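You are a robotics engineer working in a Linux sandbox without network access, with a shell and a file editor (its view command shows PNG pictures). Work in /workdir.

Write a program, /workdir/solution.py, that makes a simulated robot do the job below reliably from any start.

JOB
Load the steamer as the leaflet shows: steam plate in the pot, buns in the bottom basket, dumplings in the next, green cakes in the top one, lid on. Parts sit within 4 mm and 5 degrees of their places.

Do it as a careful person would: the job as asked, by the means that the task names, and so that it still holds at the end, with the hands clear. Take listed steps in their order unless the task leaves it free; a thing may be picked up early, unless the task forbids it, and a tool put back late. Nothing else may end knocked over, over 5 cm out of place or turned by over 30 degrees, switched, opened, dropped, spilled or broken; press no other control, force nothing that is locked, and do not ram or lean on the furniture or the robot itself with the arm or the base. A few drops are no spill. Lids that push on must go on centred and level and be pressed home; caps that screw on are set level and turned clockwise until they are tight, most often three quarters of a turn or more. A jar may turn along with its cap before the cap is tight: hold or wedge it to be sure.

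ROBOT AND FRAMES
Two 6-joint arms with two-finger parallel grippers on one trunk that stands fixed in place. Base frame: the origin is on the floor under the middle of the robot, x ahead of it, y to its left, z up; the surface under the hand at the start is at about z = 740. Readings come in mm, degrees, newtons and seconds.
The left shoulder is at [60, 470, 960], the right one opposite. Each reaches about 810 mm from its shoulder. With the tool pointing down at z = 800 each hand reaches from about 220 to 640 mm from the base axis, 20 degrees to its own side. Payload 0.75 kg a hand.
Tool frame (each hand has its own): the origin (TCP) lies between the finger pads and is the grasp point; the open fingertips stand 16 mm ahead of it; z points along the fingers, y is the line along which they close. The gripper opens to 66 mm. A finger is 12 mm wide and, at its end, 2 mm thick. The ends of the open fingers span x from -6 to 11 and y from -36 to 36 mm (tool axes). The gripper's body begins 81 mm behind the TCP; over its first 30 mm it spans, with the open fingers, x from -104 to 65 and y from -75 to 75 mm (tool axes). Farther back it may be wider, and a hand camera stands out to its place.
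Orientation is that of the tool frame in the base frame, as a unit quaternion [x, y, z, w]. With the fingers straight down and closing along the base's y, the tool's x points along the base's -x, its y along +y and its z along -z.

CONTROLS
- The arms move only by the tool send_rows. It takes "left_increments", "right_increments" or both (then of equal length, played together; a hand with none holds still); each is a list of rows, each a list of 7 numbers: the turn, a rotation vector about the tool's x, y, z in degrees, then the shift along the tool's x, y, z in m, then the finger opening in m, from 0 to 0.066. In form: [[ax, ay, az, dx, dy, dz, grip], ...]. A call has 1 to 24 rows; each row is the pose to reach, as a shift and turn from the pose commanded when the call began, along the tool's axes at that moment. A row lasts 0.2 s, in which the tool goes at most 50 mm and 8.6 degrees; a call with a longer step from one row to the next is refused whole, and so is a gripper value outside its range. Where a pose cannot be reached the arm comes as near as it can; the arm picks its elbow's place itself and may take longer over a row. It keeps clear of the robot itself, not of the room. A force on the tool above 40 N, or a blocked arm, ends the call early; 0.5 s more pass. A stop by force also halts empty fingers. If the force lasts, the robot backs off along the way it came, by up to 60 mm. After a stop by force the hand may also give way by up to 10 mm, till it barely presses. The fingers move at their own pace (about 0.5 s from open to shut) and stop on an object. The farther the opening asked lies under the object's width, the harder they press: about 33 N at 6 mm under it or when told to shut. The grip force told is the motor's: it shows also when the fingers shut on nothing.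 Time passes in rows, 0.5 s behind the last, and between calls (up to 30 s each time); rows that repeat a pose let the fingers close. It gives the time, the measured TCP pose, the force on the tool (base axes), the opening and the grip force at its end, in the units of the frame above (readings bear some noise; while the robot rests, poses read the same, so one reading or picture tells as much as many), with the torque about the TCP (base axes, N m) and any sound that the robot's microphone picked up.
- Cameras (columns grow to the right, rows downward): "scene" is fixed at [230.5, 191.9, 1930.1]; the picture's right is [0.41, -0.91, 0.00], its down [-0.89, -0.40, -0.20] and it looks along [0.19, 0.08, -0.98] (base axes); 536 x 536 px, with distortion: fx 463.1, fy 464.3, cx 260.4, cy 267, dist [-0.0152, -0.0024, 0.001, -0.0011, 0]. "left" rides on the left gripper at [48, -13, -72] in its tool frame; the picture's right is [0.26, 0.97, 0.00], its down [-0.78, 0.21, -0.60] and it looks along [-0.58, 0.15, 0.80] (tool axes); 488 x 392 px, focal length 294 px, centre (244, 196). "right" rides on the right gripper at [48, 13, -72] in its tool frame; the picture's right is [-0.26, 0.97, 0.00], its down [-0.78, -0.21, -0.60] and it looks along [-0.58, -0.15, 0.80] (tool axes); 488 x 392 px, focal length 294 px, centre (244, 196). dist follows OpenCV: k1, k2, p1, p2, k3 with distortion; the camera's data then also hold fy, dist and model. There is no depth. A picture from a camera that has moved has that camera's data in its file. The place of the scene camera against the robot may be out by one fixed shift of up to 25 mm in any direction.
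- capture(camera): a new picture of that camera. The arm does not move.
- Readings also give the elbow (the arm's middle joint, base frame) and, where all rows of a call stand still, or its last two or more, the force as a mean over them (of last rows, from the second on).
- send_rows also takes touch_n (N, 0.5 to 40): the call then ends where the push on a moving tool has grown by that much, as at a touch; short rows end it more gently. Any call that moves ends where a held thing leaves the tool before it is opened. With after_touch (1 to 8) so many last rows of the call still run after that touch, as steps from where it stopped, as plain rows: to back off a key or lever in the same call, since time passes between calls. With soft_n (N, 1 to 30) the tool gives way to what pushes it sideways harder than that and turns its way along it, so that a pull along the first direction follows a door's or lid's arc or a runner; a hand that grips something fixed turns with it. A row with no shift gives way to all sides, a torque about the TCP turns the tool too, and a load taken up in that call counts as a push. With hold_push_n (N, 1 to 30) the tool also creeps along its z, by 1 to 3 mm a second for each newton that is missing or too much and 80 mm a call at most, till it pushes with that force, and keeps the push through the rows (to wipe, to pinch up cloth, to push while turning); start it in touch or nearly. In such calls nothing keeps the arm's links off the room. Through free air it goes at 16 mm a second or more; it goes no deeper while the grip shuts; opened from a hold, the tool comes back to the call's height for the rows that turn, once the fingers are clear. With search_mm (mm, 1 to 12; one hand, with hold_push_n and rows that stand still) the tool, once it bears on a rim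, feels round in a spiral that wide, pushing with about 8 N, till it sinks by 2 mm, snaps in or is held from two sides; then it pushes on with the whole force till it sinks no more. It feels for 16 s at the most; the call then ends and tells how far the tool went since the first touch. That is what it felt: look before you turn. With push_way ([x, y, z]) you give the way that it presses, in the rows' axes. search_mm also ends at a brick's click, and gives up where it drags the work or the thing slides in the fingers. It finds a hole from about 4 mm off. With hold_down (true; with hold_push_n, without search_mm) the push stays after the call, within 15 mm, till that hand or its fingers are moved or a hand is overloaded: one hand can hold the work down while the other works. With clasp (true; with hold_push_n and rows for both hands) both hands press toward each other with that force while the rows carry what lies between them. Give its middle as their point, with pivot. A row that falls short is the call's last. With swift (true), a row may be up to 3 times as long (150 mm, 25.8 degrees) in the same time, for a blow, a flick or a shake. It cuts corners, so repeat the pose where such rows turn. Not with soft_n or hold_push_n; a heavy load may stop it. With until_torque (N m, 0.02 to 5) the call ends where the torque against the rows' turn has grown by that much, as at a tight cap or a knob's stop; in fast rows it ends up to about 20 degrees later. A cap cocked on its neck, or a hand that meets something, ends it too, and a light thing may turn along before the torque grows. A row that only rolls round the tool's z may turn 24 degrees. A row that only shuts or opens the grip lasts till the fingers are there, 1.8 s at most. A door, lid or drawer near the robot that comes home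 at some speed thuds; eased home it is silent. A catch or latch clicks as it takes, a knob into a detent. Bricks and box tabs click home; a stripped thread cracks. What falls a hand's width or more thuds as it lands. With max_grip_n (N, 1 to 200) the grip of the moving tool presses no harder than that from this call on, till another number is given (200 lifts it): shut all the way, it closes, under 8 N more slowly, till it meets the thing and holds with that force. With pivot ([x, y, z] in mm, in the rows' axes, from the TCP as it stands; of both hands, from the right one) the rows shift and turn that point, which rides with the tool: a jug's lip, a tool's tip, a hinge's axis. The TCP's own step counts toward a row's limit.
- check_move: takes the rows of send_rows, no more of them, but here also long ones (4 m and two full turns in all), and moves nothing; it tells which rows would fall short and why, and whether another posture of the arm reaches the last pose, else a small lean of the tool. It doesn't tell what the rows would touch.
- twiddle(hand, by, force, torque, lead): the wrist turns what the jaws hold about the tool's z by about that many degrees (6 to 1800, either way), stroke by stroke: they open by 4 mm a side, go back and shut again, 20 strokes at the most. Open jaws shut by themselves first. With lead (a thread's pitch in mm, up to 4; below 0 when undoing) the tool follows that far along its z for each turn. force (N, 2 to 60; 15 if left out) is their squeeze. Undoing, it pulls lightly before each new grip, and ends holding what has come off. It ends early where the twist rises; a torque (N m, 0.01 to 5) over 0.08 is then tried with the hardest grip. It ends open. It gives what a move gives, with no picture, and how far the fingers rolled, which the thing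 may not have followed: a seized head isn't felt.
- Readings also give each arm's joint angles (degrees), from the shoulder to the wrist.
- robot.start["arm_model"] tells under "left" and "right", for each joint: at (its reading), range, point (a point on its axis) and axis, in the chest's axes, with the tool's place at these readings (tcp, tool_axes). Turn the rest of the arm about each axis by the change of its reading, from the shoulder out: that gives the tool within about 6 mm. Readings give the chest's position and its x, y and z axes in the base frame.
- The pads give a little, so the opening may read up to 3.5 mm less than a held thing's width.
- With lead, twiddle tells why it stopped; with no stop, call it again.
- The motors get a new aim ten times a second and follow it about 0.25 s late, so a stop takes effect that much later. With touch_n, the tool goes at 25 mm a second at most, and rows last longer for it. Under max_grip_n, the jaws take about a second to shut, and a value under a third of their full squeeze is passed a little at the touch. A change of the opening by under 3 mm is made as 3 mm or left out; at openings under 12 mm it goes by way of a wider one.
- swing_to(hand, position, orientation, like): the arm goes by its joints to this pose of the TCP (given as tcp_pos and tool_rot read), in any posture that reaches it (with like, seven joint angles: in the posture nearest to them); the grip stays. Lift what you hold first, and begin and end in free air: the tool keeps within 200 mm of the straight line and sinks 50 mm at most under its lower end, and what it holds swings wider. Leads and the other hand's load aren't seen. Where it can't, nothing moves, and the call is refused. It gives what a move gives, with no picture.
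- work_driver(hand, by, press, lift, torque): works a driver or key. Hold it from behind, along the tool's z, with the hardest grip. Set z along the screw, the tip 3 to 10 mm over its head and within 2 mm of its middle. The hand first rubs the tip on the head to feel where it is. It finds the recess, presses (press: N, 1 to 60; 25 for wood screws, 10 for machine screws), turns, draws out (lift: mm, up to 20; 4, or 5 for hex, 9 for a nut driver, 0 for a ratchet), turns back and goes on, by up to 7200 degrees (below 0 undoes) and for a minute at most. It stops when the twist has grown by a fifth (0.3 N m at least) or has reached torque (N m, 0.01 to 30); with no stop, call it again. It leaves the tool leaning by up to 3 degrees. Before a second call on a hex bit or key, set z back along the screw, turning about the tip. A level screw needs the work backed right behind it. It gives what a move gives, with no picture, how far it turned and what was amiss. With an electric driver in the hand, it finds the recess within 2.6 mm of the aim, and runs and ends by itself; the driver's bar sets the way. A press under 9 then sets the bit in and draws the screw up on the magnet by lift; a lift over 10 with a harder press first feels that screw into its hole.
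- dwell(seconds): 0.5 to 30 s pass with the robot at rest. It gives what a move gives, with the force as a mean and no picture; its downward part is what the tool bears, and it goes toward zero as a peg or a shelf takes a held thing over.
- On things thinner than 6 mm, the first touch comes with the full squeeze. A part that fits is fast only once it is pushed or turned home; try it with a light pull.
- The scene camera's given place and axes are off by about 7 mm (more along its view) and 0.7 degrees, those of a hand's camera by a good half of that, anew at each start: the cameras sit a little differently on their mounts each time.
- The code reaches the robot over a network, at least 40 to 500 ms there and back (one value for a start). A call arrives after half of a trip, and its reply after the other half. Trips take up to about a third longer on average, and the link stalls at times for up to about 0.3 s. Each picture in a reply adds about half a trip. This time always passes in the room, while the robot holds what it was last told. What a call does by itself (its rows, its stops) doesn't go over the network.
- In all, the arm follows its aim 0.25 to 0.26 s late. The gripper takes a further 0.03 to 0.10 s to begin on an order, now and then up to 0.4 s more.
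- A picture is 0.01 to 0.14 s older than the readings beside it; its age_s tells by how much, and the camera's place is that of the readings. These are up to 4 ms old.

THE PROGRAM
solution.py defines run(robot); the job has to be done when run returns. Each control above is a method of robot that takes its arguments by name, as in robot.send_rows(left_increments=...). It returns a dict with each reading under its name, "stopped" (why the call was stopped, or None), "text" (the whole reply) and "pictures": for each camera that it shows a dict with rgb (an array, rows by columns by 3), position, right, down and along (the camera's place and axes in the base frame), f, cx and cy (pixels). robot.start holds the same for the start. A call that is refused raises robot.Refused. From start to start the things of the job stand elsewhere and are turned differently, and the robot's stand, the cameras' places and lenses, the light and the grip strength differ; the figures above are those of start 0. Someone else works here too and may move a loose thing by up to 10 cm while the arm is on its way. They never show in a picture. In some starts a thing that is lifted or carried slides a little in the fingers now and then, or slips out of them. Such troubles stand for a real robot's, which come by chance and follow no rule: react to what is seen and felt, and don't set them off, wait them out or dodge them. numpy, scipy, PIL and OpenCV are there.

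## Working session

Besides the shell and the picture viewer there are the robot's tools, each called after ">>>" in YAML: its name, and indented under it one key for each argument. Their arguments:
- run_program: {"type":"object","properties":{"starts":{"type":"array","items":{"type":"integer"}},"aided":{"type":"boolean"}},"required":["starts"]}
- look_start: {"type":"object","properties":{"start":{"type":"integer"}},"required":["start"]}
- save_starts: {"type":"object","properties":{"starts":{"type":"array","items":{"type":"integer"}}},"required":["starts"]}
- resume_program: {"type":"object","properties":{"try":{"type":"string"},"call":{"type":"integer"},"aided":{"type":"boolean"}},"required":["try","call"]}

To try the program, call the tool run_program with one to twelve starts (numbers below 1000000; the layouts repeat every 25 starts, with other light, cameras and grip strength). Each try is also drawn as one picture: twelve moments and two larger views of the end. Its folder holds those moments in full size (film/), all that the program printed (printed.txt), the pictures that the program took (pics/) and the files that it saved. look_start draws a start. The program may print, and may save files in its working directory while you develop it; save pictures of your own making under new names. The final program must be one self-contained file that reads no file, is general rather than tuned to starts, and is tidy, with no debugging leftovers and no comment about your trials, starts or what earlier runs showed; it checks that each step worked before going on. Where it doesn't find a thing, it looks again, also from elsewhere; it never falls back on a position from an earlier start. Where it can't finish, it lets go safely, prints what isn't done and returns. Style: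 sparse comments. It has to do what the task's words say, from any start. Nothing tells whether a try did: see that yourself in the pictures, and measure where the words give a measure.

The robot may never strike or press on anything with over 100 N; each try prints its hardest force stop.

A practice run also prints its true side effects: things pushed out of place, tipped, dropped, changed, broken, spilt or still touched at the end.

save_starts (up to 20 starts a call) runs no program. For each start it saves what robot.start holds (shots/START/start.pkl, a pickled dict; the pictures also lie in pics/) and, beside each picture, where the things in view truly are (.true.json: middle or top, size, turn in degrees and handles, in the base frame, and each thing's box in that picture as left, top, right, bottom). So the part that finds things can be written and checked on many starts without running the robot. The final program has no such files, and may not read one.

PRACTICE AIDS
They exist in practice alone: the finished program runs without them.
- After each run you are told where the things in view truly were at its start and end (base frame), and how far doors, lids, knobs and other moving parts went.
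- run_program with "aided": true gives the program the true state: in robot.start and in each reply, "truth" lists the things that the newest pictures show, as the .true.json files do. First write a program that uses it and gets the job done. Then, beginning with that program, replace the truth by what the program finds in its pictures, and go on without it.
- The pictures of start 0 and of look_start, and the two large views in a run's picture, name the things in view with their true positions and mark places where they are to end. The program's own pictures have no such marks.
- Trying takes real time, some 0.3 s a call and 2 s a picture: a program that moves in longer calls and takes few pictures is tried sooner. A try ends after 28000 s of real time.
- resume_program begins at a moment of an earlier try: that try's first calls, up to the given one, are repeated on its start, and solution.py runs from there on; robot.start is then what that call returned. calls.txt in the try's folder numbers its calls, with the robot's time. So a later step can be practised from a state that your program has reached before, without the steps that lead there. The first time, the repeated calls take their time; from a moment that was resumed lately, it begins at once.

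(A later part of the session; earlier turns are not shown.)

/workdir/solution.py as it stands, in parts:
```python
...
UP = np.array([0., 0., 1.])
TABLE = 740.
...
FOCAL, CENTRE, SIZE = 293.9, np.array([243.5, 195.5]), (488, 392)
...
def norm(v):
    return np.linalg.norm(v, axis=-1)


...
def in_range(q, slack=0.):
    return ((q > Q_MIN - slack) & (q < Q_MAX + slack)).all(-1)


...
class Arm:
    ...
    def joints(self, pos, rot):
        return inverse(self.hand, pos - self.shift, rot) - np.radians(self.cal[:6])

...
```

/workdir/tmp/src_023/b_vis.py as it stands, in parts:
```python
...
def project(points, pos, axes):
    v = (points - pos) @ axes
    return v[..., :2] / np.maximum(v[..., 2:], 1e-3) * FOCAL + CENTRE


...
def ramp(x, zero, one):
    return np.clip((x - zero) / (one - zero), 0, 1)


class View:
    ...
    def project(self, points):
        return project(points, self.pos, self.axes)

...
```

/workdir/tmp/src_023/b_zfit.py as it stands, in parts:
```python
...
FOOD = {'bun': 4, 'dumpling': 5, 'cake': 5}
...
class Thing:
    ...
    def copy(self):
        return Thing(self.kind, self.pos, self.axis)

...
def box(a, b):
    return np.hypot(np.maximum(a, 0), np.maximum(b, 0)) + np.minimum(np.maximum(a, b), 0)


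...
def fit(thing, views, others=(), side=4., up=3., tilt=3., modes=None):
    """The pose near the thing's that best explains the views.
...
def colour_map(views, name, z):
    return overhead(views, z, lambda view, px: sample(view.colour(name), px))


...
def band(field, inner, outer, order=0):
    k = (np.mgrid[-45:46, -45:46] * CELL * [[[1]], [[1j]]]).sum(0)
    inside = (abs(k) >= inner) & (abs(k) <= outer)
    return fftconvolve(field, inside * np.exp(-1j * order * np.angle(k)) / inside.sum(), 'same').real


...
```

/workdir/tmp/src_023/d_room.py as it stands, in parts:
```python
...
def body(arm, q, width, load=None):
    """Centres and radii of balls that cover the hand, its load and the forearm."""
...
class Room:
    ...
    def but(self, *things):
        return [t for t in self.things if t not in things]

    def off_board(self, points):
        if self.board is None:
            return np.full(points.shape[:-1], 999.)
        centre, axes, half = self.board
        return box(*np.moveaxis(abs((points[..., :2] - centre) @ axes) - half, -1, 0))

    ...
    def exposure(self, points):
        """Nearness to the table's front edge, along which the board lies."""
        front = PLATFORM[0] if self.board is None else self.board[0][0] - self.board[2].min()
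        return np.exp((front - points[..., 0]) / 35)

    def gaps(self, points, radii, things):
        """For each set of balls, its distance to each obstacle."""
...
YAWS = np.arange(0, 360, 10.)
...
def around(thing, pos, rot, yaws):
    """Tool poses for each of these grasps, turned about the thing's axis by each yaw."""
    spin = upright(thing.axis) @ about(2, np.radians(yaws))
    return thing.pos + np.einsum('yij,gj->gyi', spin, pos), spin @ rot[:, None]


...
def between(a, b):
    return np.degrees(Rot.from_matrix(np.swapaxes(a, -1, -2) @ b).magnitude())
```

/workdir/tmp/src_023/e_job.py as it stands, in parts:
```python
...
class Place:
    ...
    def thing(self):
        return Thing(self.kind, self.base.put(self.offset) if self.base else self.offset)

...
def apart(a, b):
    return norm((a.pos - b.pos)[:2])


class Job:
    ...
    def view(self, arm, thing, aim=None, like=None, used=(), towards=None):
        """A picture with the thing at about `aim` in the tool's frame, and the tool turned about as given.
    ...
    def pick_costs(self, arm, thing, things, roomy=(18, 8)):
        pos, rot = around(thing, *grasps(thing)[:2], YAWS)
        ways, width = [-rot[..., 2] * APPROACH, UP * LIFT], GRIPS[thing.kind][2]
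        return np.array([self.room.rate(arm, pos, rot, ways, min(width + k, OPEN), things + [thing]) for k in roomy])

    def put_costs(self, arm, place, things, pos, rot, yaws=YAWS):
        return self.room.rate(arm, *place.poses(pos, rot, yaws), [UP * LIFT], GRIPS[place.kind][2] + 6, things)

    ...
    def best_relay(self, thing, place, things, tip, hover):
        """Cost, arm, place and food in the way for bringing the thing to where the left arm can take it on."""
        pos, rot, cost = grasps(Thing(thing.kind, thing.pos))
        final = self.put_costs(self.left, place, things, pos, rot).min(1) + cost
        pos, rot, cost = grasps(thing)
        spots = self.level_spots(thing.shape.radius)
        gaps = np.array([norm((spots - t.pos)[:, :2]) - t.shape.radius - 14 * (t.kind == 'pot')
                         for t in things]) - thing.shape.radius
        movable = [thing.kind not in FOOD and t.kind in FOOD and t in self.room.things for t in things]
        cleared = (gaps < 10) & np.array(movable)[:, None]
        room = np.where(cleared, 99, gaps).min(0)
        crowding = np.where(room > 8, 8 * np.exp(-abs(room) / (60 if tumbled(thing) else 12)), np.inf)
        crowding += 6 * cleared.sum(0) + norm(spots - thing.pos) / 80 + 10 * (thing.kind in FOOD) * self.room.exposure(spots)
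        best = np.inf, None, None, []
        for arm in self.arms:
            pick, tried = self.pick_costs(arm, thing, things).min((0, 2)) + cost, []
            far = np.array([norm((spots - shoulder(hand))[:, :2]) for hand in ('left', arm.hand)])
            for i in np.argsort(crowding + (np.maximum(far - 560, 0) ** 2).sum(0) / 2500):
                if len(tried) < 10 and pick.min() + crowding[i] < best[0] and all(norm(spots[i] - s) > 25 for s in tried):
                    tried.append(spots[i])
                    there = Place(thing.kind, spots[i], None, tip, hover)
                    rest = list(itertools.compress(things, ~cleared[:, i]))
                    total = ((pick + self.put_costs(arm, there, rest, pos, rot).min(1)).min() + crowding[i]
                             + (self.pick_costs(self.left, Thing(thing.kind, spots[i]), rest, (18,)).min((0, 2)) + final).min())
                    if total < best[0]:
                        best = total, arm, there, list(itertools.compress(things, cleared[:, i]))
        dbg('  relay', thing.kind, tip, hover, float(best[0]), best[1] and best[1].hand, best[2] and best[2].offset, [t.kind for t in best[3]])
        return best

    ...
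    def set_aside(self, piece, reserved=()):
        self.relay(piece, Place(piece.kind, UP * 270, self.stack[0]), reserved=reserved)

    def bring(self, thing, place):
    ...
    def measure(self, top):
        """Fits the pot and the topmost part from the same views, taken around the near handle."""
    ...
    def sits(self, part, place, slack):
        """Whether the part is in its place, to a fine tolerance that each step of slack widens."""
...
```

```bash
cd /workdir && sed -n 1340,1770p solution.py
```

```text
        for _ in range(3):
            arm.set_fingers(0., max_grip_n=force)
            if arm.width < width + 2.5:
                break
            arm.lower(-2.)
        if not width - 3.3 < arm.width < width + 2.5:
            raise Trouble('the grasp missed the %s' % thing.kind)
        pos, rot = arm.taken_at = arm.pose()
        self.room.things.remove(thing)
        arm.load = Thing(thing.kind, (thing.pos - pos) @ rot, thing.axis @ rot)
        arm.load.pos[1] += radius * np.sign(arm.load.middle[1]) - arm.load.middle[1]
        arm.load.yaw = None if thing.yaw is None else thing.yaw - heading(rot)
        arm.grasp = arm.load.copy()
        for way in self.way_up(arm):
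            arm.line(pos + way, rot)
        self.check_load(arm)
        if radius:
            # A basket swings about the pinched spot as the pads close on its wall.
            arm.load.yaw += np.degrees((arm.load.middle - arm.grasp.middle)[0] / arm.grasp.middle[1])

    def way_up(self, arm):
        """The legs of the lift. Food is kept low until it is away from the table's edge."""
        (pos, rot), middle, exposure = arm.pose(), arm.carried(arm.load).middle, self.room.exposure
        least, best = 2 * LIFT * exposure(middle) * (arm.load.kind in FOOD), [UP * LIFT]
        for low, far, angle in itertools.product((14, 26, 38), (25, 50, 75), (0, 20, -20, 40, -40, 60, -60)):
            way = turn(UP * angle) @ [far, 0, 0]
            risk = low * exposure(middle) + LIFT * exposure(middle + way) + far / 4
            if risk < least:
                legs = [UP * low, way + UP * low, way + UP * LIFT]
                path = arm.joints(pos + np.vstack([np.linspace(a, b, 9)[1:] for a, b in zip(legs, legs[1:])]), rot)
                if in_range(path).all() and self.room.gaps(*body(arm, path, arm.width, arm.load), self.room.things).min() > 7:
                    least, best = risk, legs
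        return best

    def check_load(self, arm):
        """Refits the load, which can slide between the pads and swing about their line."""
        if arm.grasp.axis[2] > -.5:  # held from below or from the side, only to be turned over
            return
        (pos, rot), guess = arm.pose(), arm.carried(arm.grasp)
        turns = rot.T * np.array([[1.], [1. if guess.kind == 'bun' else 4.], [1.]])
        slides = np.array([[2.1, 0, 1.3], [0, .5, 0], [-.3, 0, .5]]) if guess.kind in FOOD else np.diag([3., .5, 3.])
        modes = np.vstack([np.c_[slides @ rot.T, np.zeros((3, 3))],
                           np.c_[np.cross(np.radians(turns), guess.middle - pos - rot @ PINCH), turns]])
        seen = fit(guess, [arm.look()], modes=modes)
        if seen.points > 15 and seen.match > (.7 if seen.kind == 'plate' else .4):
            arm.load.become(Thing(seen.kind, (seen.pos - pos) @ rot, seen.axis @ rot))

    def put_pose(self, arm, place, keep=False):
        """The tool pose that stands the load on its place: the best one, or the one turned as now."""
        (pos, rot), held, goal = arm.pose(), arm.carried(arm.load), place.thing()
        pos, rot = ((pos - held.pos) @ upright(held.axis))[None], (upright(held.axis).T @ rot)[None]
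        turned = heading(tipped(goal.shape, pos, rot, place.tip)[1][0])
        yaws, extra = heading(arm.pose()[1]) - turned + (np.zeros(1) if keep else np.arange(-180, 180, 5.)), 0
        if place.yaw is not None:
            twist = half_turn(place.yaw - arm.load.yaw - heading(arm.pose()[1]))
            extra = 0 if keep else 20 * (np.arange(-180, 180, 5) % 180 != 0) + abs(np.arange(-180, 180, 5) + twist) / 30
            yaws = yaws + (0 if keep and abs(twist) > 15 else twist)
        if not keep:
            cost = self.put_costs(arm, place, self.room.things, pos, rot, yaws)[0] + extra
            if cost.min() > 4 * BEARABLE:
                raise Trouble('the %s cannot be put down as it is held' % held.kind)
            yaws = yaws[[np.argmin(cost)]]
        pos, rot = place.poses(pos, rot, yaws)
        return pos[0, 0] + place.nudge, rot[0, 0]

    def put(self, arm, thing, place):
        pos, rot = self.put_pose(arm, place)
        self.travel(arm, arm.joints(pos + UP * LIFT, rot))
        if place.base:
            self.watch_pot()
        self.check_load(arm)
        above, press = (0. if place.hover else 5., .5) if thing.kind in FOOD else (17., 2.5)
        pos, rot = self.put_pose(arm, place, keep=True)
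        if thing.kind == 'plate' and place.base:  # centred before it enters the pot's collar
            arm.settle(arm.joints(pos + UP * 29, rot), 1., arm.load.pos)
            above = 6.
        arm.line(*arm.pose(arm.raised(arm.joints(pos, rot), above)))
        if thing.kind not in ('cake', 'plate'):  # their outlines are unsure this low down
            self.check_load(arm)
        pos, rot = self.put_pose(arm, place, keep=True)
        if place.base:
            arm.settle(arm.raised(arm.joints(pos, rot), above), .65, arm.load.pos)
        if not place.hover:
            arm.lower(arm.pose()[0][2] - pos[2] + press)
        if arm.pose()[0][2] - pos[2] > 10:
            arm.line(pos + UP * LIFT, rot, 8.)
            if place.base:
                self.pot_known = False
            else:
                self.blocked_spots.append(place.offset)
            raise Trouble('something is in the way of the %s' % thing.kind)
        self.release(arm, thing, None if place.tip else place.thing())

    def release(self, arm, thing, there=None):
        thing.become(there or arm.carried(arm.load))
        thing.yaw = None if arm.load.yaw is None else arm.load.yaw + heading(arm.pose()[1])
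        self.room.things.append(thing)
        arm.load = None
        self.back_off(arm, thing)

    def back_off(self, arm, thing):
        arm.set_fingers(min(GRIPS[thing.kind][2] + (6 if thing.kind in FOOD else 14), OPEN))
        pos, rot = arm.pose()
        for way in (UP * LIFT, -rot[:, 2] * LIFT, UP * LIFT / 2):
            if in_range(arm.joints(pos + way, rot), .08):
                return arm.line(pos + way, rot, 8.)

    def transfer(self, arm, thing, place):
        try:
            self.take(arm, thing, place)
            self.put(arm, thing, place)
            thing.failed_grasps.clear()
        except Exception as trouble:
            self.recover(arm, thing, isinstance(trouble, Slip))
            raise

    def recover(self, arm, thing, slipped):
        """Frees the hand after a transfer went wrong: puts the load back, or looks where it fell."""
        if not arm.load:
            if arm.opening < OPEN:
                self.back_off(arm, thing)
                self.confirm(thing)
            return
        pos, rot = arm.taken_at
        for _ in range(3):
            try:
                if not slipped and norm(arm.pose()[0] - pos) > 8:
                    self.travel(arm, arm.joints(pos + UP * LIFT, rot))
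                    arm.line(pos, rot, 8.)
            except Trouble as trouble:
                print('while putting back:', trouble)
                slipped = isinstance(trouble, Slip)
        if slipped:
            thing.failed_grasps.clear()
        below = Thing(thing.kind, arm.carried(arm.load).middle)
        floors = [t.pos[2] + (FLOOR if thing.kind in FOOD else t.shape.height)
                  for t in self.stack if apart(t, below) < t.shape.radius]
        below.pos[2] = max(floors + [self.room.level(below.pos)])
        self.release(arm, thing, below)
        self.search(thing)

    def relay(self, thing, place, to_beat=np.inf, reserved=()):
        """Sets the thing down where the left arm gets at it well, unless that costs more than given.

        Food that has tumbled is turned towards upright on the way.
        """
        ways, things = [(0., 0., 0.)], self.room.but(thing) + list(reserved)
        if tumbled(thing):
            # Each way is an extra cost, the tilt that is left and the height of the release.
            most = RIGHTS_ITSELF[thing.kind]
            ways = [(0., most / 2, 0.), (4., most, 0.), (14., most, 10.), (28., most, 22.)]
            ways += [(35., 100., 0.)] * (thing.tilt > 135 and thing.kind != 'bun') + [(100., thing.tilt, 0.)]
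        options = [(np.inf,) * 5]
        for extra, tip, hover in ways:
            if options[0][0] > extra + 12:
                option = self.best_relay(thing, place, things, tip, hover)
                options = sorted(options + [(extra + option[0], *option)], key=lambda option: option[0])
        _, cost, arm, there, in_way = options[0]
        if min(cost, to_beat) > 3 * BEARABLE:
            self.confirm(thing)
            raise Trouble('the %s is out of reach' % thing.kind)
        if cost >= to_beat:
            return False
        for piece in in_way:
            self.set_aside(piece, [there.thing()])
        overturned = tumbled(thing)
        self.transfer(arm, thing, there)
        if overturned:
            self.search(thing)
        return True

    def set_aside(self, piece, reserved=()):
        self.relay(piece, Place(piece.kind, UP * 270, self.stack[0]), reserved=reserved)

    def bring(self, thing, place):
        if thing.kind in FOOD:
            self.choose_release(thing, place)
        for _ in range(4):
            if tumbled(thing):
                self.relay(thing, place)
        if tumbled(thing):
            raise Trouble('the %s does not stand up' % thing.kind)
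        direct = self.plan(self.left, thing, place)[0]
        if direct > EASY:
            self.relay(thing, place, direct)
        self.transfer(self.left, thing, place)

    # ------------------------------------------------------------ the pot

    def shift_steamer(self, shift):
        pot = self.stack[0]
        for thing in [t for t in self.room.things if t is pot or (apart(t, pot) < 80 and t.pos[2] > pot.pos[2] + 50)]:
            thing.pos = thing.pos + shift

    def to_axis(self, point):
        pot = self.stack[0]
        return (pot.put(UP * (point - pot.pos)[2]) - point) * [1, 1, 0]

    def wall_seen(self):
        """Where the right camera sees the pot's wall, counted from the pot's mapped place."""
        spot = red_wall(self.right.look(), self.stack[0])
        return self.wall if spot is None else spot - self.stack[0].pos

    def watch_pot(self):
        shift = self.wall_seen() - self.wall
        if norm(shift) > 18:
            self.shift_steamer(shift)
            self.pot_known = False
            raise Trouble('the pot had been moved')

    def strayed(self, top, views):
        """How far the steamer is from its mapped place: by a wide search for a rim, or else by the red wall."""
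        rims = [t for t in dict.fromkeys(self.stack + [top]) if t.kind != 'plate']
        for rim in rims[::-1][:2]:
            for seen in self.real(detect(rim.kind, views, self.room.but(top, *self.stack), [rim.pos[2]])):
                if apart(seen, rim) > 5:
                    return (seen.pos - rim.pos) * [1, 1, 0]
        return self.wall_seen() - self.wall

    def measure(self, top):
        """Fits the pot and the topmost part from the same views, taken around the near handle."""
        pot, self.pot_known = self.stack[0], False
        for attempt in range(4):
            inward = shoulder('left') - pot.pos
            near = np.degrees(np.arctan2(inward[1], inward[0]))
            near += 0 if pot.yaw is None else np.clip(half_turn(pot.yaw - near), -40, 40)
            centre = Thing('lid', [*pot.pos[:2], (pot.middle[2] + top.middle[2]) / 2])
            views = [self.view(self.left, centre, (-110, 0, 165), towards=turn(UP * (near + angle)) @ [.55, 0, .84])
                     for angle in (-60, 0, 60)]
            up, tilt = (1.5, 1.) if top.kind in ('pot', 'plate') else (.3, .02)
            seen = max((fit(pot, views, self.room.but(pot), side, up, tilt) for side in (2., 7.)), key=worth)
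            found = seen.points > 45 and seen.match > .61
            if found and attempt < 2 and top in self.stack[2:]:  # so little of the pot shows that the basket must agree
                found = fit(Thing(top.kind, top.pos + seen.pos - pot.pos), views, self.room.but(top), 2., 1., .5).match > .6
            shift = seen.pos - pot.pos if found else self.strayed(top, views)
            self.shift_steamer(shift)
            if found and norm(shift) < 12:
                break
        else:
            raise Trouble('the pot cannot be measured')
        pot.axis = seen.axis
        pot.yaw, self.wall = handle_direction(pot, views[1:2]), self.wall_seen()
        if top is pot or self.refit(top, views, .5, side=3., up=3., tilt=1.5):
            if top.kind == 'basket':
                top.yaw = slat_direction(top, views)
        elif top not in self.stack:
            self.search(top)
        elif not self.examine(top):
            raise Trouble('the %s is not where it was' % top.kind)
        self.pot_known = True

    def slide_pot(self):
        """Brings a far pot a little nearer to the left arm."""
        pot = self.stack[0]
        spots = pot.pos + np.vstack([circle(72) * SLIDE * k for k in (0, .5, .75, 1)])
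        room = np.min([norm((spots - t.pos)[:, :2]) - t.shape.radius - 18 * (t.kind in FOOD) for t in self.room.but(pot)]
                      + [self.room.off_board(spots) + 6], axis=0) - pot.shape.radius
        far = norm((spots - shoulder('left'))[:, :2]) + 3 * np.maximum(-room, 0)
        goal, lag = spots[np.argmin(far)], 3.
        if far[0] > FAR and far.min() < far[0] - 15:
            for _ in range(2):
                way = (goal - pot.pos) * [1, 1, 0]
                if 6 < norm(way) < SLIDE + 1 and abs(lag) < 22:
                    self.draw(pot, way + unit(way) * lag)
                    lag += (goal - pot.pos) @ unit(way) - 2

    def draw(self, pot, way):
        """Draws the empty pot along with the open fingers inside it."""
        arm = self.left
        for lean in (12, 24, 36):
            rot = tool(np.degrees(np.arctan2(-way[1], -way[0])), lean)
            touch = pot.pos + unit(way) * (44 - lean / 3) + UP * 81 - rot[:, 2] * 16
            clear = touch - unit(way) * 14
            if in_range(arm.joints(np.array([clear + UP * LIFT, touch + way]), rot), -.1).all():
                self.travel(arm, arm.joints(clear + UP * LIFT, rot))
                self.watch_pot()
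                arm.line(clear, rot)
                self.shift_steamer(way)
                try:
                    arm.line(touch + way, rot, 5.)
                finally:
                    self.pot_known = self.may_slide = False
                    arm.line(arm.pose()[0] - unit(way) * 12, rot)
                    arm.line(arm.pose()[0] + UP * LIFT, rot)
                return self.measure(pot)

    # ------------------------------------------------------------ the leaflet's steps

    def sits(self, part, place, slack):
        """Whether the part is in its place, to a fine tolerance that each step of slack widens."""
        pot, goal = self.stack[0], place.thing()
        off = max(apart(part, goal), norm(self.to_axis(part.pos)) - max(norm(self.to_axis(place.base.pos)) - 2, 0))
        twist = 0 if place.yaw is None else abs(half_turn(part.yaw - pot.yaw))
        tilt = np.degrees(norm(part.axis - pot.axis))
        return (off < 2.4 + .35 * slack and twist < 2.8 + .45 * slack
                and abs(part.pos[2] - goal.pos[2]) < 3 + .3 * slack and tilt < 1.1 + .4 * slack)

    def seat(self, place, part=None):
        """Sets a part on the steamer, if need be again, till it is measured to sit in its place."""
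        pot, kind, base = self.stack[0], place.kind, place.base
        for _ in range(TRIES):
            try:
                if not self.pot_known:
                    self.measure(part if part in self.room.things and apart(part, pot) < 40 else self.stack[-1])
                if self.may_slide:
                    self.slide_pot()
                    self.may_slide = False
                way = self.to_axis(base.put(UP * SEAT[kind, base.kind]))
                place.offset = UP * SEAT[kind, base.kind] + way / max(norm(way), 1)
                place.yaw = pot.yaw if kind == 'basket' else None
                if part not in self.room.things:
                    if not (self.stock(kind, 1) or self.stock(kind, 1)):
                        break
                    part = min(self.loose(kind), key=lambda t: apart(t, pot))
                if apart(part, pot) > 40:
                    for piece in self.lying_on(part):
                        self.set_aside(piece)
                self.bring(part, place)
                self.measure(part)
                if self.sits(part, place, min(place.misses, 3)):
                    self.room.things = self.room.but(*set(self.lying_on(base)) - set(self.lying_on(part)))
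                    self.stack.append(part)
                    return part
                place.missed(part)
            except Trouble as trouble:
                print('trying again:', trouble)
        raise Trouble('the %s could not be seated' % kind)

    def inspect(self, basket):
        """Measures the basket and all that lies in it."""
        if not self.pot_known:
            self.measure(basket)
        views = self.views(self.left, basket, 2)
        seen = fit(basket, views, self.room.but(basket), side=2., up=1., tilt=.3)
        self.pot_known = seen.match > .5 and apart(seen, basket) < 3.5
        if not self.pot_known:
            self.measure(basket)
            views = self.views(self.left, basket, 2)
            seen = fit(basket, views, self.room.but(basket), side=2., up=1., tilt=.3)
        for piece in self.lying_on(basket):
            expected = piece.pos = piece.pos + seen.pos - basket.pos
            least, tilt = (.42, 1.) if piece.kind == 'bun' else (.54, 4.)
            if (self.refit(piece, views, least, side=3., up=1.5, tilt=tilt) and norm(piece.pos - expected) < 6
                    and not wrong_way_up(piece, views, self.room.but(piece))):
                piece.pos = piece.pos - seen.pos + basket.pos
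            else:
                self.confirm(piece)

    def next_move(self, basket, kind, places):
        """The piece to move next and its place in the basket, or None when all lie right."""
        pieces, inside = self.loose(kind), self.lying_on(basket)
        for piece in inside:
            place = min(places, key=lambda p: apart(p.thing(), piece))
            crowded = any(apart(place.thing(), other) < 1.9 * piece.shape.radius for other in inside if other is not piece)
            if piece.kind != kind or (crowded and apart(place.thing(), piece) > 12):
                return piece, None
        for piece in sorted(inside, key=lambda t: -min(apart(p.thing(), t) for p in places)):
            place = min(places, key=lambda p: apart(p.thing(), piece))
            # It has to be in place both as the basket stands and as the pot does.
            off = max(norm((piece.pos - place.thing().pos + k * self.to_axis(basket.pos))[:2]) for k in (-.5, .5))
            if (off > min(3.5 + .1 * place.misses, 4.) or piece.tilt > 12 or piece.pos[2] - place.thing().pos[2] > 6
                    or (off > 3 + .25 * place.misses and self.plan(self.left, piece, place)[0] < 15 * off)):
                place.missed(piece)
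                return piece, place
        for place in sorted(places, key=lambda p: -norm(p.thing().pos - shoulder('left'))):
            if all(apart(place.thing(), piece) > 12 for piece in inside):
                return min([t for t in pieces if t not in inside], key=lambda t: norm(t.pos - shoulder('left'))), place

    def fill(self, seat, kind):
        """Lays the food in its ring in the top basket, the far places first."""
        pot, basket, (radius, first) = self.stack[0], self.stack[-1], RINGS[kind]
        places, ahead = [Place(kind, UP, basket) for _ in range(FOOD[kind])], half_turn(pot.yaw)
        for attempt in range(2 * TRIES + len(places)):
            try:
                if attempt:
                    self.inspect(basket)
                    self.keep_seated(basket, seat)
                yaw = ahead + (half_turn(pot.yaw - ahead) + half_turn(basket.yaw - ahead)) / 2 + first
                for place, way in zip(places, circle(len(places)) @ turn(UP * yaw).T):
                    place.offset = way * radius + UP * FLOOR + self.to_axis(basket.pos) / 2
                if all(len(self.stock(kind, len(places))) < len(places) for _ in range(2)):
                    break
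                move = self.next_move(basket, kind, places)
                if move:
                    self.bring(*move) if move[1] else self.set_aside(move[0])
                    continue
                self.measure(basket)
                if self.sits(basket, seat, 4):
                    return
            except Trouble as trouble:
                print('trying again:', trouble)
        raise Trouble('the %ss could not be laid in their places' % kind)

    def keep_seated(self, basket, seat):
        """Seats a basket again, with all that is in it, if it has been nudged off its place."""
        if not self.sits(basket, seat, 4):
            self.stack.pop()
            try:
                self.seat(seat, basket)
            finally:
                self.stack += [basket] * (basket not in self.stack)
            self.inspect(basket)

    def load(self):
        self.survey()
        base = self.stack[0]
        self.seat(Place('plate', UP, base))
        self.to_do.pop(0)
        for kind in FOOD:
            place = Place('basket', UP, base)
            base = self.seat(place)
            self.to_do.pop(0)
            self.fill(place, kind)
            self.to_do.pop(0)
        self.seat(Place('lid', UP, base))
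        self.to_do.pop(0)

    def park(self):
        if self.active:
            self.travel(self.active, self.rest(self.active))


def run(robot):
    job = Job(robot)
    for work in (job.load, job.park):
        try:
            work()
        except Exception as trouble:
            print('stopped:', trouble)
    print('not done: ' + ', '.join(job.to_do) if job.to_do else 'the steamer is loaded')
```

```bash
cd /workdir && awk 'length>120 {print FILENAME":"FNR": "length": "$0}' src/[a-e]_*.py | grep -v dbg; cat > tmp/unused.py <<'E'
import ast,sys,re,collections
src=open('/workdir/solution.py').read(); tree=ast.parse(src)
names=collections.Counter(re.findall(r'[A-Za-z_][A-Za-z_0-9]*',src))
for n in ast.walk(tree):
    if isinstance(n,(ast.FunctionDef,ast.ClassDef)) and names[n.name]<2: print('unused def',n.name)
    if isinstance(n,ast.FunctionDef):
        st={x.id for x in ast.walk(n) if isinstance(x,ast.Name) and isinstance(x.ctx,ast.Store)}|{a.arg for a in n.args.args}
        ld={x.id for x in ast.walk(n) if isinstance(x,ast.Name) and isinstance(x.ctx,ast.Load)}
        u=st-ld-{'_','self'}
        if u: print(n.name,u)
for n in tree.body:
    for x in ast.walk(n) if isinstance(n,(ast.Assign,)) else []:
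        if isinstance(x,ast.Name) and isinstance(x.ctx,ast.Store) and names[x.id]<2: print('unused const',x.id)
    if isinstance(n,(ast.Import,ast.ImportFrom)):
        for a in n.names:
            if names[a.asname or a.name]<2: print('unused import',a.name)
st={x.attr for x in ast.walk(tree) if isinstance(x,ast.Attribute) and isinstance(x.ctx,ast.Store)}
ld={x.attr for x in ast.walk(tree) if isinstance(x,ast.Attribute) and isinstance(x.ctx,ast.Load)}
print('attrs',st-ld)
E
python3 tmp/unused.py; grep -n -i 'truth\|open(\|pickle\|dbg\|debug\|imwrite\|np.save' solution.py
```

```text
src/b_vis.py:55: 123:     return ramp(u, .18, .28) * ramp(u, .95, .85) * ramp(v + 1.6 * u, -.08, .1) * ramp(v, -.03, -.1) * ramp(light, .25, .35)
src/b_vis.py:79: 132:     blobs = cv2.findContours(cv2.morphologyEx(dark, cv2.MORPH_OPEN, np.ones((3, 3))), cv2.RETR_EXTERNAL, cv2.CHAIN_APPROX_SIMPLE)[0]
src/b_vis.py:107: 121:         near = sorted((a.distance / b.distance, a.queryIdx, a.trainIdx) for a, b in near if a.distance < .8 * b.distance)
src/b_vis.py:114: 121:             fits = cv2.findEssentialMat(a[:, :2].copy(), b[:, :2].copy(), np.eye(3), cv2.USAC_MAGSAC, .999, 1 / FOCAL)[1]
src/b_vis.py:134: 124:         return pos[i], np.einsum('nij,nj->ni', axes[i], rows[:, 2:5]), pos[j], np.einsum('nij,nj->ni', axes[j], rows[:, 5:])
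src/b_vis.py:150: 122:             best = least_squares(errors, arm.cal, args=(rows,), loss='cauchy', f_scale=scale, x_scale=spread, max_nfev=30)
src/b_zfit.py:123: 123:                 found.append((view, colour, px, normal, 20 * ((view.project(points + moves / 20) - px) * normal).sum(2).T))
src/b_zfit.py:238: 133:         score *= ramp(band(colour_map(views, 'bamboo', level + z)[0], 0, 60), *((.2, .4) if kind in ('basket', 'lid') else (.5, .3)))
src/d_room.py:16: 121:                       + [(x, 0, -116, 25) for x in (-91, -65, -40)] + [(0, 0, z, 33) for z in (-125, -160, -200)], float)
src/d_room.py:49: 122:         return box(points @ normal - offset, np.maximum(abs(points[..., 1] - middle) - 250, points[..., 2] - TABLE - 300))
src/d_room.py:72: 132:                     gaps.append((box(norm((points - thing.pos)[..., :2]) - 102, abs(z - thing.pos[2] - 70) - 5) - radii).min(1) + 2)
src/d_room.py:98: 124:             near = arm.joints(np.array([pos + UP * up + way for up in (0, 40, 80, 130, 190, 260) for way in ways]), rot)[1:]
src/e_job.py:81: 121:         self.to_do = ['steam plate', 'bottom basket', 'buns', 'middle basket', 'dumplings', 'top basket', 'cakes', 'lid']
src/e_job.py:317: 128:             pick += 10 * ramp(between(around(thing, pos, rot, YAWS)[1].reshape(-1, 3, 3), failed), 35, 15).reshape(len(pos), -1)
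src/e_job.py:349: 125:         crowding += 6 * cleared.sum(0) + norm(spots - thing.pos) / 80 + 10 * (thing.kind in FOOD) * self.room.exposure(spots)
src/e_job.py:355: 122:                 if len(tried) < 10 and pick.min() + crowding[i] < best[0] and all(norm(spots[i] - s) > 25 for s in tried):
src/e_job.py:360: 128:                              + (self.pick_costs(self.left, Thing(thing.kind, spots[i]), rest, (18,)).min((0, 2)) + final).min())
src/e_job.py:437: 126:                 if in_range(path).all() and self.room.gaps(*body(arm, path, arm.width, arm.load), self.room.things).min() > 7:
src/e_job.py:648: 124:                 found = fit(Thing(top.kind, top.pos + seen.pos - pot.pos), views, self.room.but(top), 2., 1., .5).match > .6
src/e_job.py:671: 121:         room = np.min([norm((spots - t.pos)[:, :2]) - t.shape.radius - 18 * (t.kind in FOOD) for t in self.room.but(pot)]
src/e_job.py:774: 123:             crowded = any(apart(place.thing(), other) < 1.9 * piece.shape.radius for other in inside if other is not piece)
unused def run
attrs set()
```

```bash
cd /workdir && cat > tmp/wrap.py <<'E'
import re
def sub(f,a,b):
    s=open(f).read(); assert s.count(a)==1,(f,a,s.count(a)); open(f,'w').write(s.replace(a,b))
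V,Z,R,J='src/b_vis.py','src/b_zfit.py','src/d_room.py','src/e_job.py'
sub(V,"    return ramp(u, .18, .28) * ramp(u, .95, .85) * ramp(v + 1.6 * u, -.08, .1) * ramp(v, -.03, -.1) * ramp(light, .25, .35)",
"    return (ramp(u, .18, .28) * ramp(u, .95, .85) * ramp(v + 1.6 * u, -.08, .1) * ramp(v, -.03, -.1)\n            * ramp(light, .25, .35))")
sub(V,"    blobs = cv2.findContours(cv2.morphologyEx(dark, cv2.MORPH_OPEN, np.ones((3, 3))), cv2.RETR_EXTERNAL, cv2.CHAIN_APPROX_SIMPLE)[0]",
"    solid = cv2.morphologyEx(dark, cv2.MORPH_OPEN, np.ones((3, 3)))\n    blobs = cv2.findContours(solid, cv2.RETR_EXTERNAL, cv2.CHAIN_APPROX_SIMPLE)[0]")
sub(V,"        near = sorted((a.distance / b.distance, a.queryIdx, a.trainIdx) for a, b in near if a.distance < .8 * b.distance)",
"        near = sorted((a.distance / b.distance, a.queryIdx, a.trainIdx)\n                      for a, b in near if a.distance < .8 * b.distance)")
sub(V,"            fits = cv2.findEssentialMat(a[:, :2].copy(), b[:, :2].copy(), np.eye(3), cv2.USAC_MAGSAC, .999, 1 / FOCAL)[1]",
"            fits = cv2.findEssentialMat(a[:, :2].copy(), b[:, :2].copy(), np.eye(3),\n                                        cv2.USAC_MAGSAC, .999, 1 / FOCAL)[1]")
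sub(V,"        return pos[i], np.einsum('nij,nj->ni', axes[i], rows[:, 2:5]), pos[j], np.einsum('nij,nj->ni', axes[j], rows[:, 5:])",
"        return (pos[i], np.einsum('nij,nj->ni', axes[i], rows[:, 2:5]),\n                pos[j], np.einsum('nij,nj->ni', axes[j], rows[:, 5:]))")
sub(V,"            best = least_squares(errors, arm.cal, args=(rows,), loss='cauchy', f_scale=scale, x_scale=spread, max_nfev=30)",
"            best = least_squares(errors, arm.cal, args=(rows,), loss='cauchy', f_scale=scale,\n                                 x_scale=spread, max_nfev=30)")
sub(Z,"                found.append((view, colour, px, normal, 20 * ((view.project(points + moves / 20) - px) * normal).sum(2).T))",
"                lever = 20 * ((view.project(points + moves / 20) - px) * normal).sum(2).T\n                found.append((view, colour, px, normal, lever))")
sub(Z,"        score *= ramp(band(colour_map(views, 'bamboo', level + z)[0], 0, 60), *((.2, .4) if kind in ('basket', 'lid') else (.5, .3)))",
"        bamboo = band(colour_map(views, 'bamboo', level + z)[0], 0, 60)\n        score *= ramp(bamboo, .2, .4) if kind in ('basket', 'lid') else ramp(bamboo, .5, .3)")
sub(R,"                      + [(x, 0, -116, 25) for x in (-91, -65, -40)] + [(0, 0, z, 33) for z in (-125, -160, -200)], float)",
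"                      + [(x, 0, -116, 25) for x in (-91, -65, -40)]\n                      + [(0, 0, z, 33) for z in (-125, -160, -200)], float)")
sub(R,"        return box(points @ normal - offset, np.maximum(abs(points[..., 1] - middle) - 250, points[..., 2] - TABLE - 300))",
"        beside = np.maximum(abs(points[..., 1] - middle) - 250, points[..., 2] - TABLE - 300)\n        return box(points @ normal - offset, beside)")
sub(R,"                    gaps.append((box(norm((points - thing.pos)[..., :2]) - 102, abs(z - thing.pos[2] - 70) - 5) - radii).min(1) + 2)",
"                    handles = box(norm((points - thing.pos)[..., :2]) - 102, abs(z - thing.pos[2] - 70) - 5)\n                    gaps.append((handles - radii).min(1) + 2)")
sub(R,"            near = arm.joints(np.array([pos + UP * up + way for up in (0, 40, 80, 130, 190, 260) for way in ways]), rot)[1:]",
"            spots = np.array([pos + UP * up + way for up in (0, 40, 80, 130, 190, 260) for way in ways])\n            near = arm.joints(spots[1:], rot)")
sub(J,"        self.to_do = ['steam plate', 'bottom basket', 'buns', 'middle basket', 'dumplings', 'top basket', 'cakes', 'lid']",
"        self.to_do = ['steam plate', 'bottom basket', 'buns', 'middle basket', 'dumplings',\n                      'top basket', 'cakes', 'lid']")
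sub(J,"            pick += 10 * ramp(between(around(thing, pos, rot, YAWS)[1].reshape(-1, 3, 3), failed), 35, 15).reshape(len(pos), -1)",
"            unlike = between(around(thing, pos, rot, YAWS)[1].reshape(-1, 3, 3), failed)\n            pick += 10 * ramp(unlike, 35, 15).reshape(len(pos), -1)")
sub(J,"        crowding += 6 * cleared.sum(0) + norm(spots - thing.pos) / 80 + 10 * (thing.kind in FOOD) * self.room.exposure(spots)",
"        crowding += (6 * cleared.sum(0) + norm(spots - thing.pos) / 80\n                     + 10 * (thing.kind in FOOD) * self.room.exposure(spots))")
sub(J,"                if len(tried) < 10 and pick.min() + crowding[i] < best[0] and all(norm(spots[i] - s) > 25 for s in tried):",
"                if (len(tried) < 10 and pick.min() + crowding[i] < best[0]\n                        and all(norm(spots[i] - s) > 25 for s in tried)):")
sub(J,"""                    total = ((pick + self.put_costs(arm, there, rest, pos, rot).min(1)).min() + crowding[i]
                             + (self.pick_costs(self.left, Thing(thing.kind, spots[i]), rest, (18,)).min((0, 2)) + final).min())""",
"""                    put = self.put_costs(arm, there, rest, pos, rot).min(1)
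                    retake = self.pick_costs(self.left, Thing(thing.kind, spots[i]), rest, (18,)).min((0, 2))
                    total = (pick + put).min() + crowding[i] + (retake + final).min()""")
sub(J,"                if in_range(path).all() and self.room.gaps(*body(arm, path, arm.width, arm.load), self.room.things).min() > 7:",
"                if (in_range(path).all()\n                        and self.room.gaps(*body(arm, path, arm.width, arm.load), self.room.things).min() > 7):")
sub(J,"                found = fit(Thing(top.kind, top.pos + seen.pos - pot.pos), views, self.room.but(top), 2., 1., .5).match > .6",
"                basket = Thing(top.kind, top.pos + seen.pos - pot.pos)\n                found = fit(basket, views, self.room.but(top), 2., 1., .5).match > .6")
sub(J,"        room = np.min([norm((spots - t.pos)[:, :2]) - t.shape.radius - 18 * (t.kind in FOOD) for t in self.room.but(pot)]\n                      + [self.room.off_board(spots) + 6], axis=0) - pot.shape.radius",
"        gaps = [norm((spots - t.pos)[:, :2]) - t.shape.radius - 18 * (t.kind in FOOD) for t in self.room.but(pot)]\n        room = np.min(gaps + [self.room.off_board(spots) + 6], axis=0) - pot.shape.radius")
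sub(J,"            crowded = any(apart(place.thing(), other) < 1.9 * piece.shape.radius for other in inside if other is not piece)",
"            crowded = any(apart(place.thing(), other) < 1.9 * piece.shape.radius\n                          for other in inside if other is not piece)")
sub(J,"""                if move:
                    self.bring(*move) if move[1] else self.set_aside(move[0])
                    continue
                self.measure(basket)
                if self.sits(basket, seat, 4):
                    return
""","""                if move and move[1]:
                    self.bring(*move)
                elif move:
                    self.set_aside(move[0])
                else:
                    self.measure(basket)
                    if self.sits(basket, seat, 4):
                        return
""")
E
grep -n -A9 'move = self.next_move' src/e_job.py; python3 tmp/wrap.py && python3 final.py && python3 tmp/unused.py && cp solution.py tmp/final_a.py
```

```text
803:                move = self.next_move(basket, kind, places)
804-                if move:
805-                    self.bring(*move) if move[1] else self.set_aside(move[0])
806-                    continue
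807-                self.measure(basket)
808-                if self.sits(basket, seat, 4):
809-                    return
810-            except Trouble as trouble:
811-                print('trying again:', trouble)
812-        raise Trouble('the %ss could not be laid in their places' % kind)
1792 lines; longest 120
unused def run
attrs set()
```

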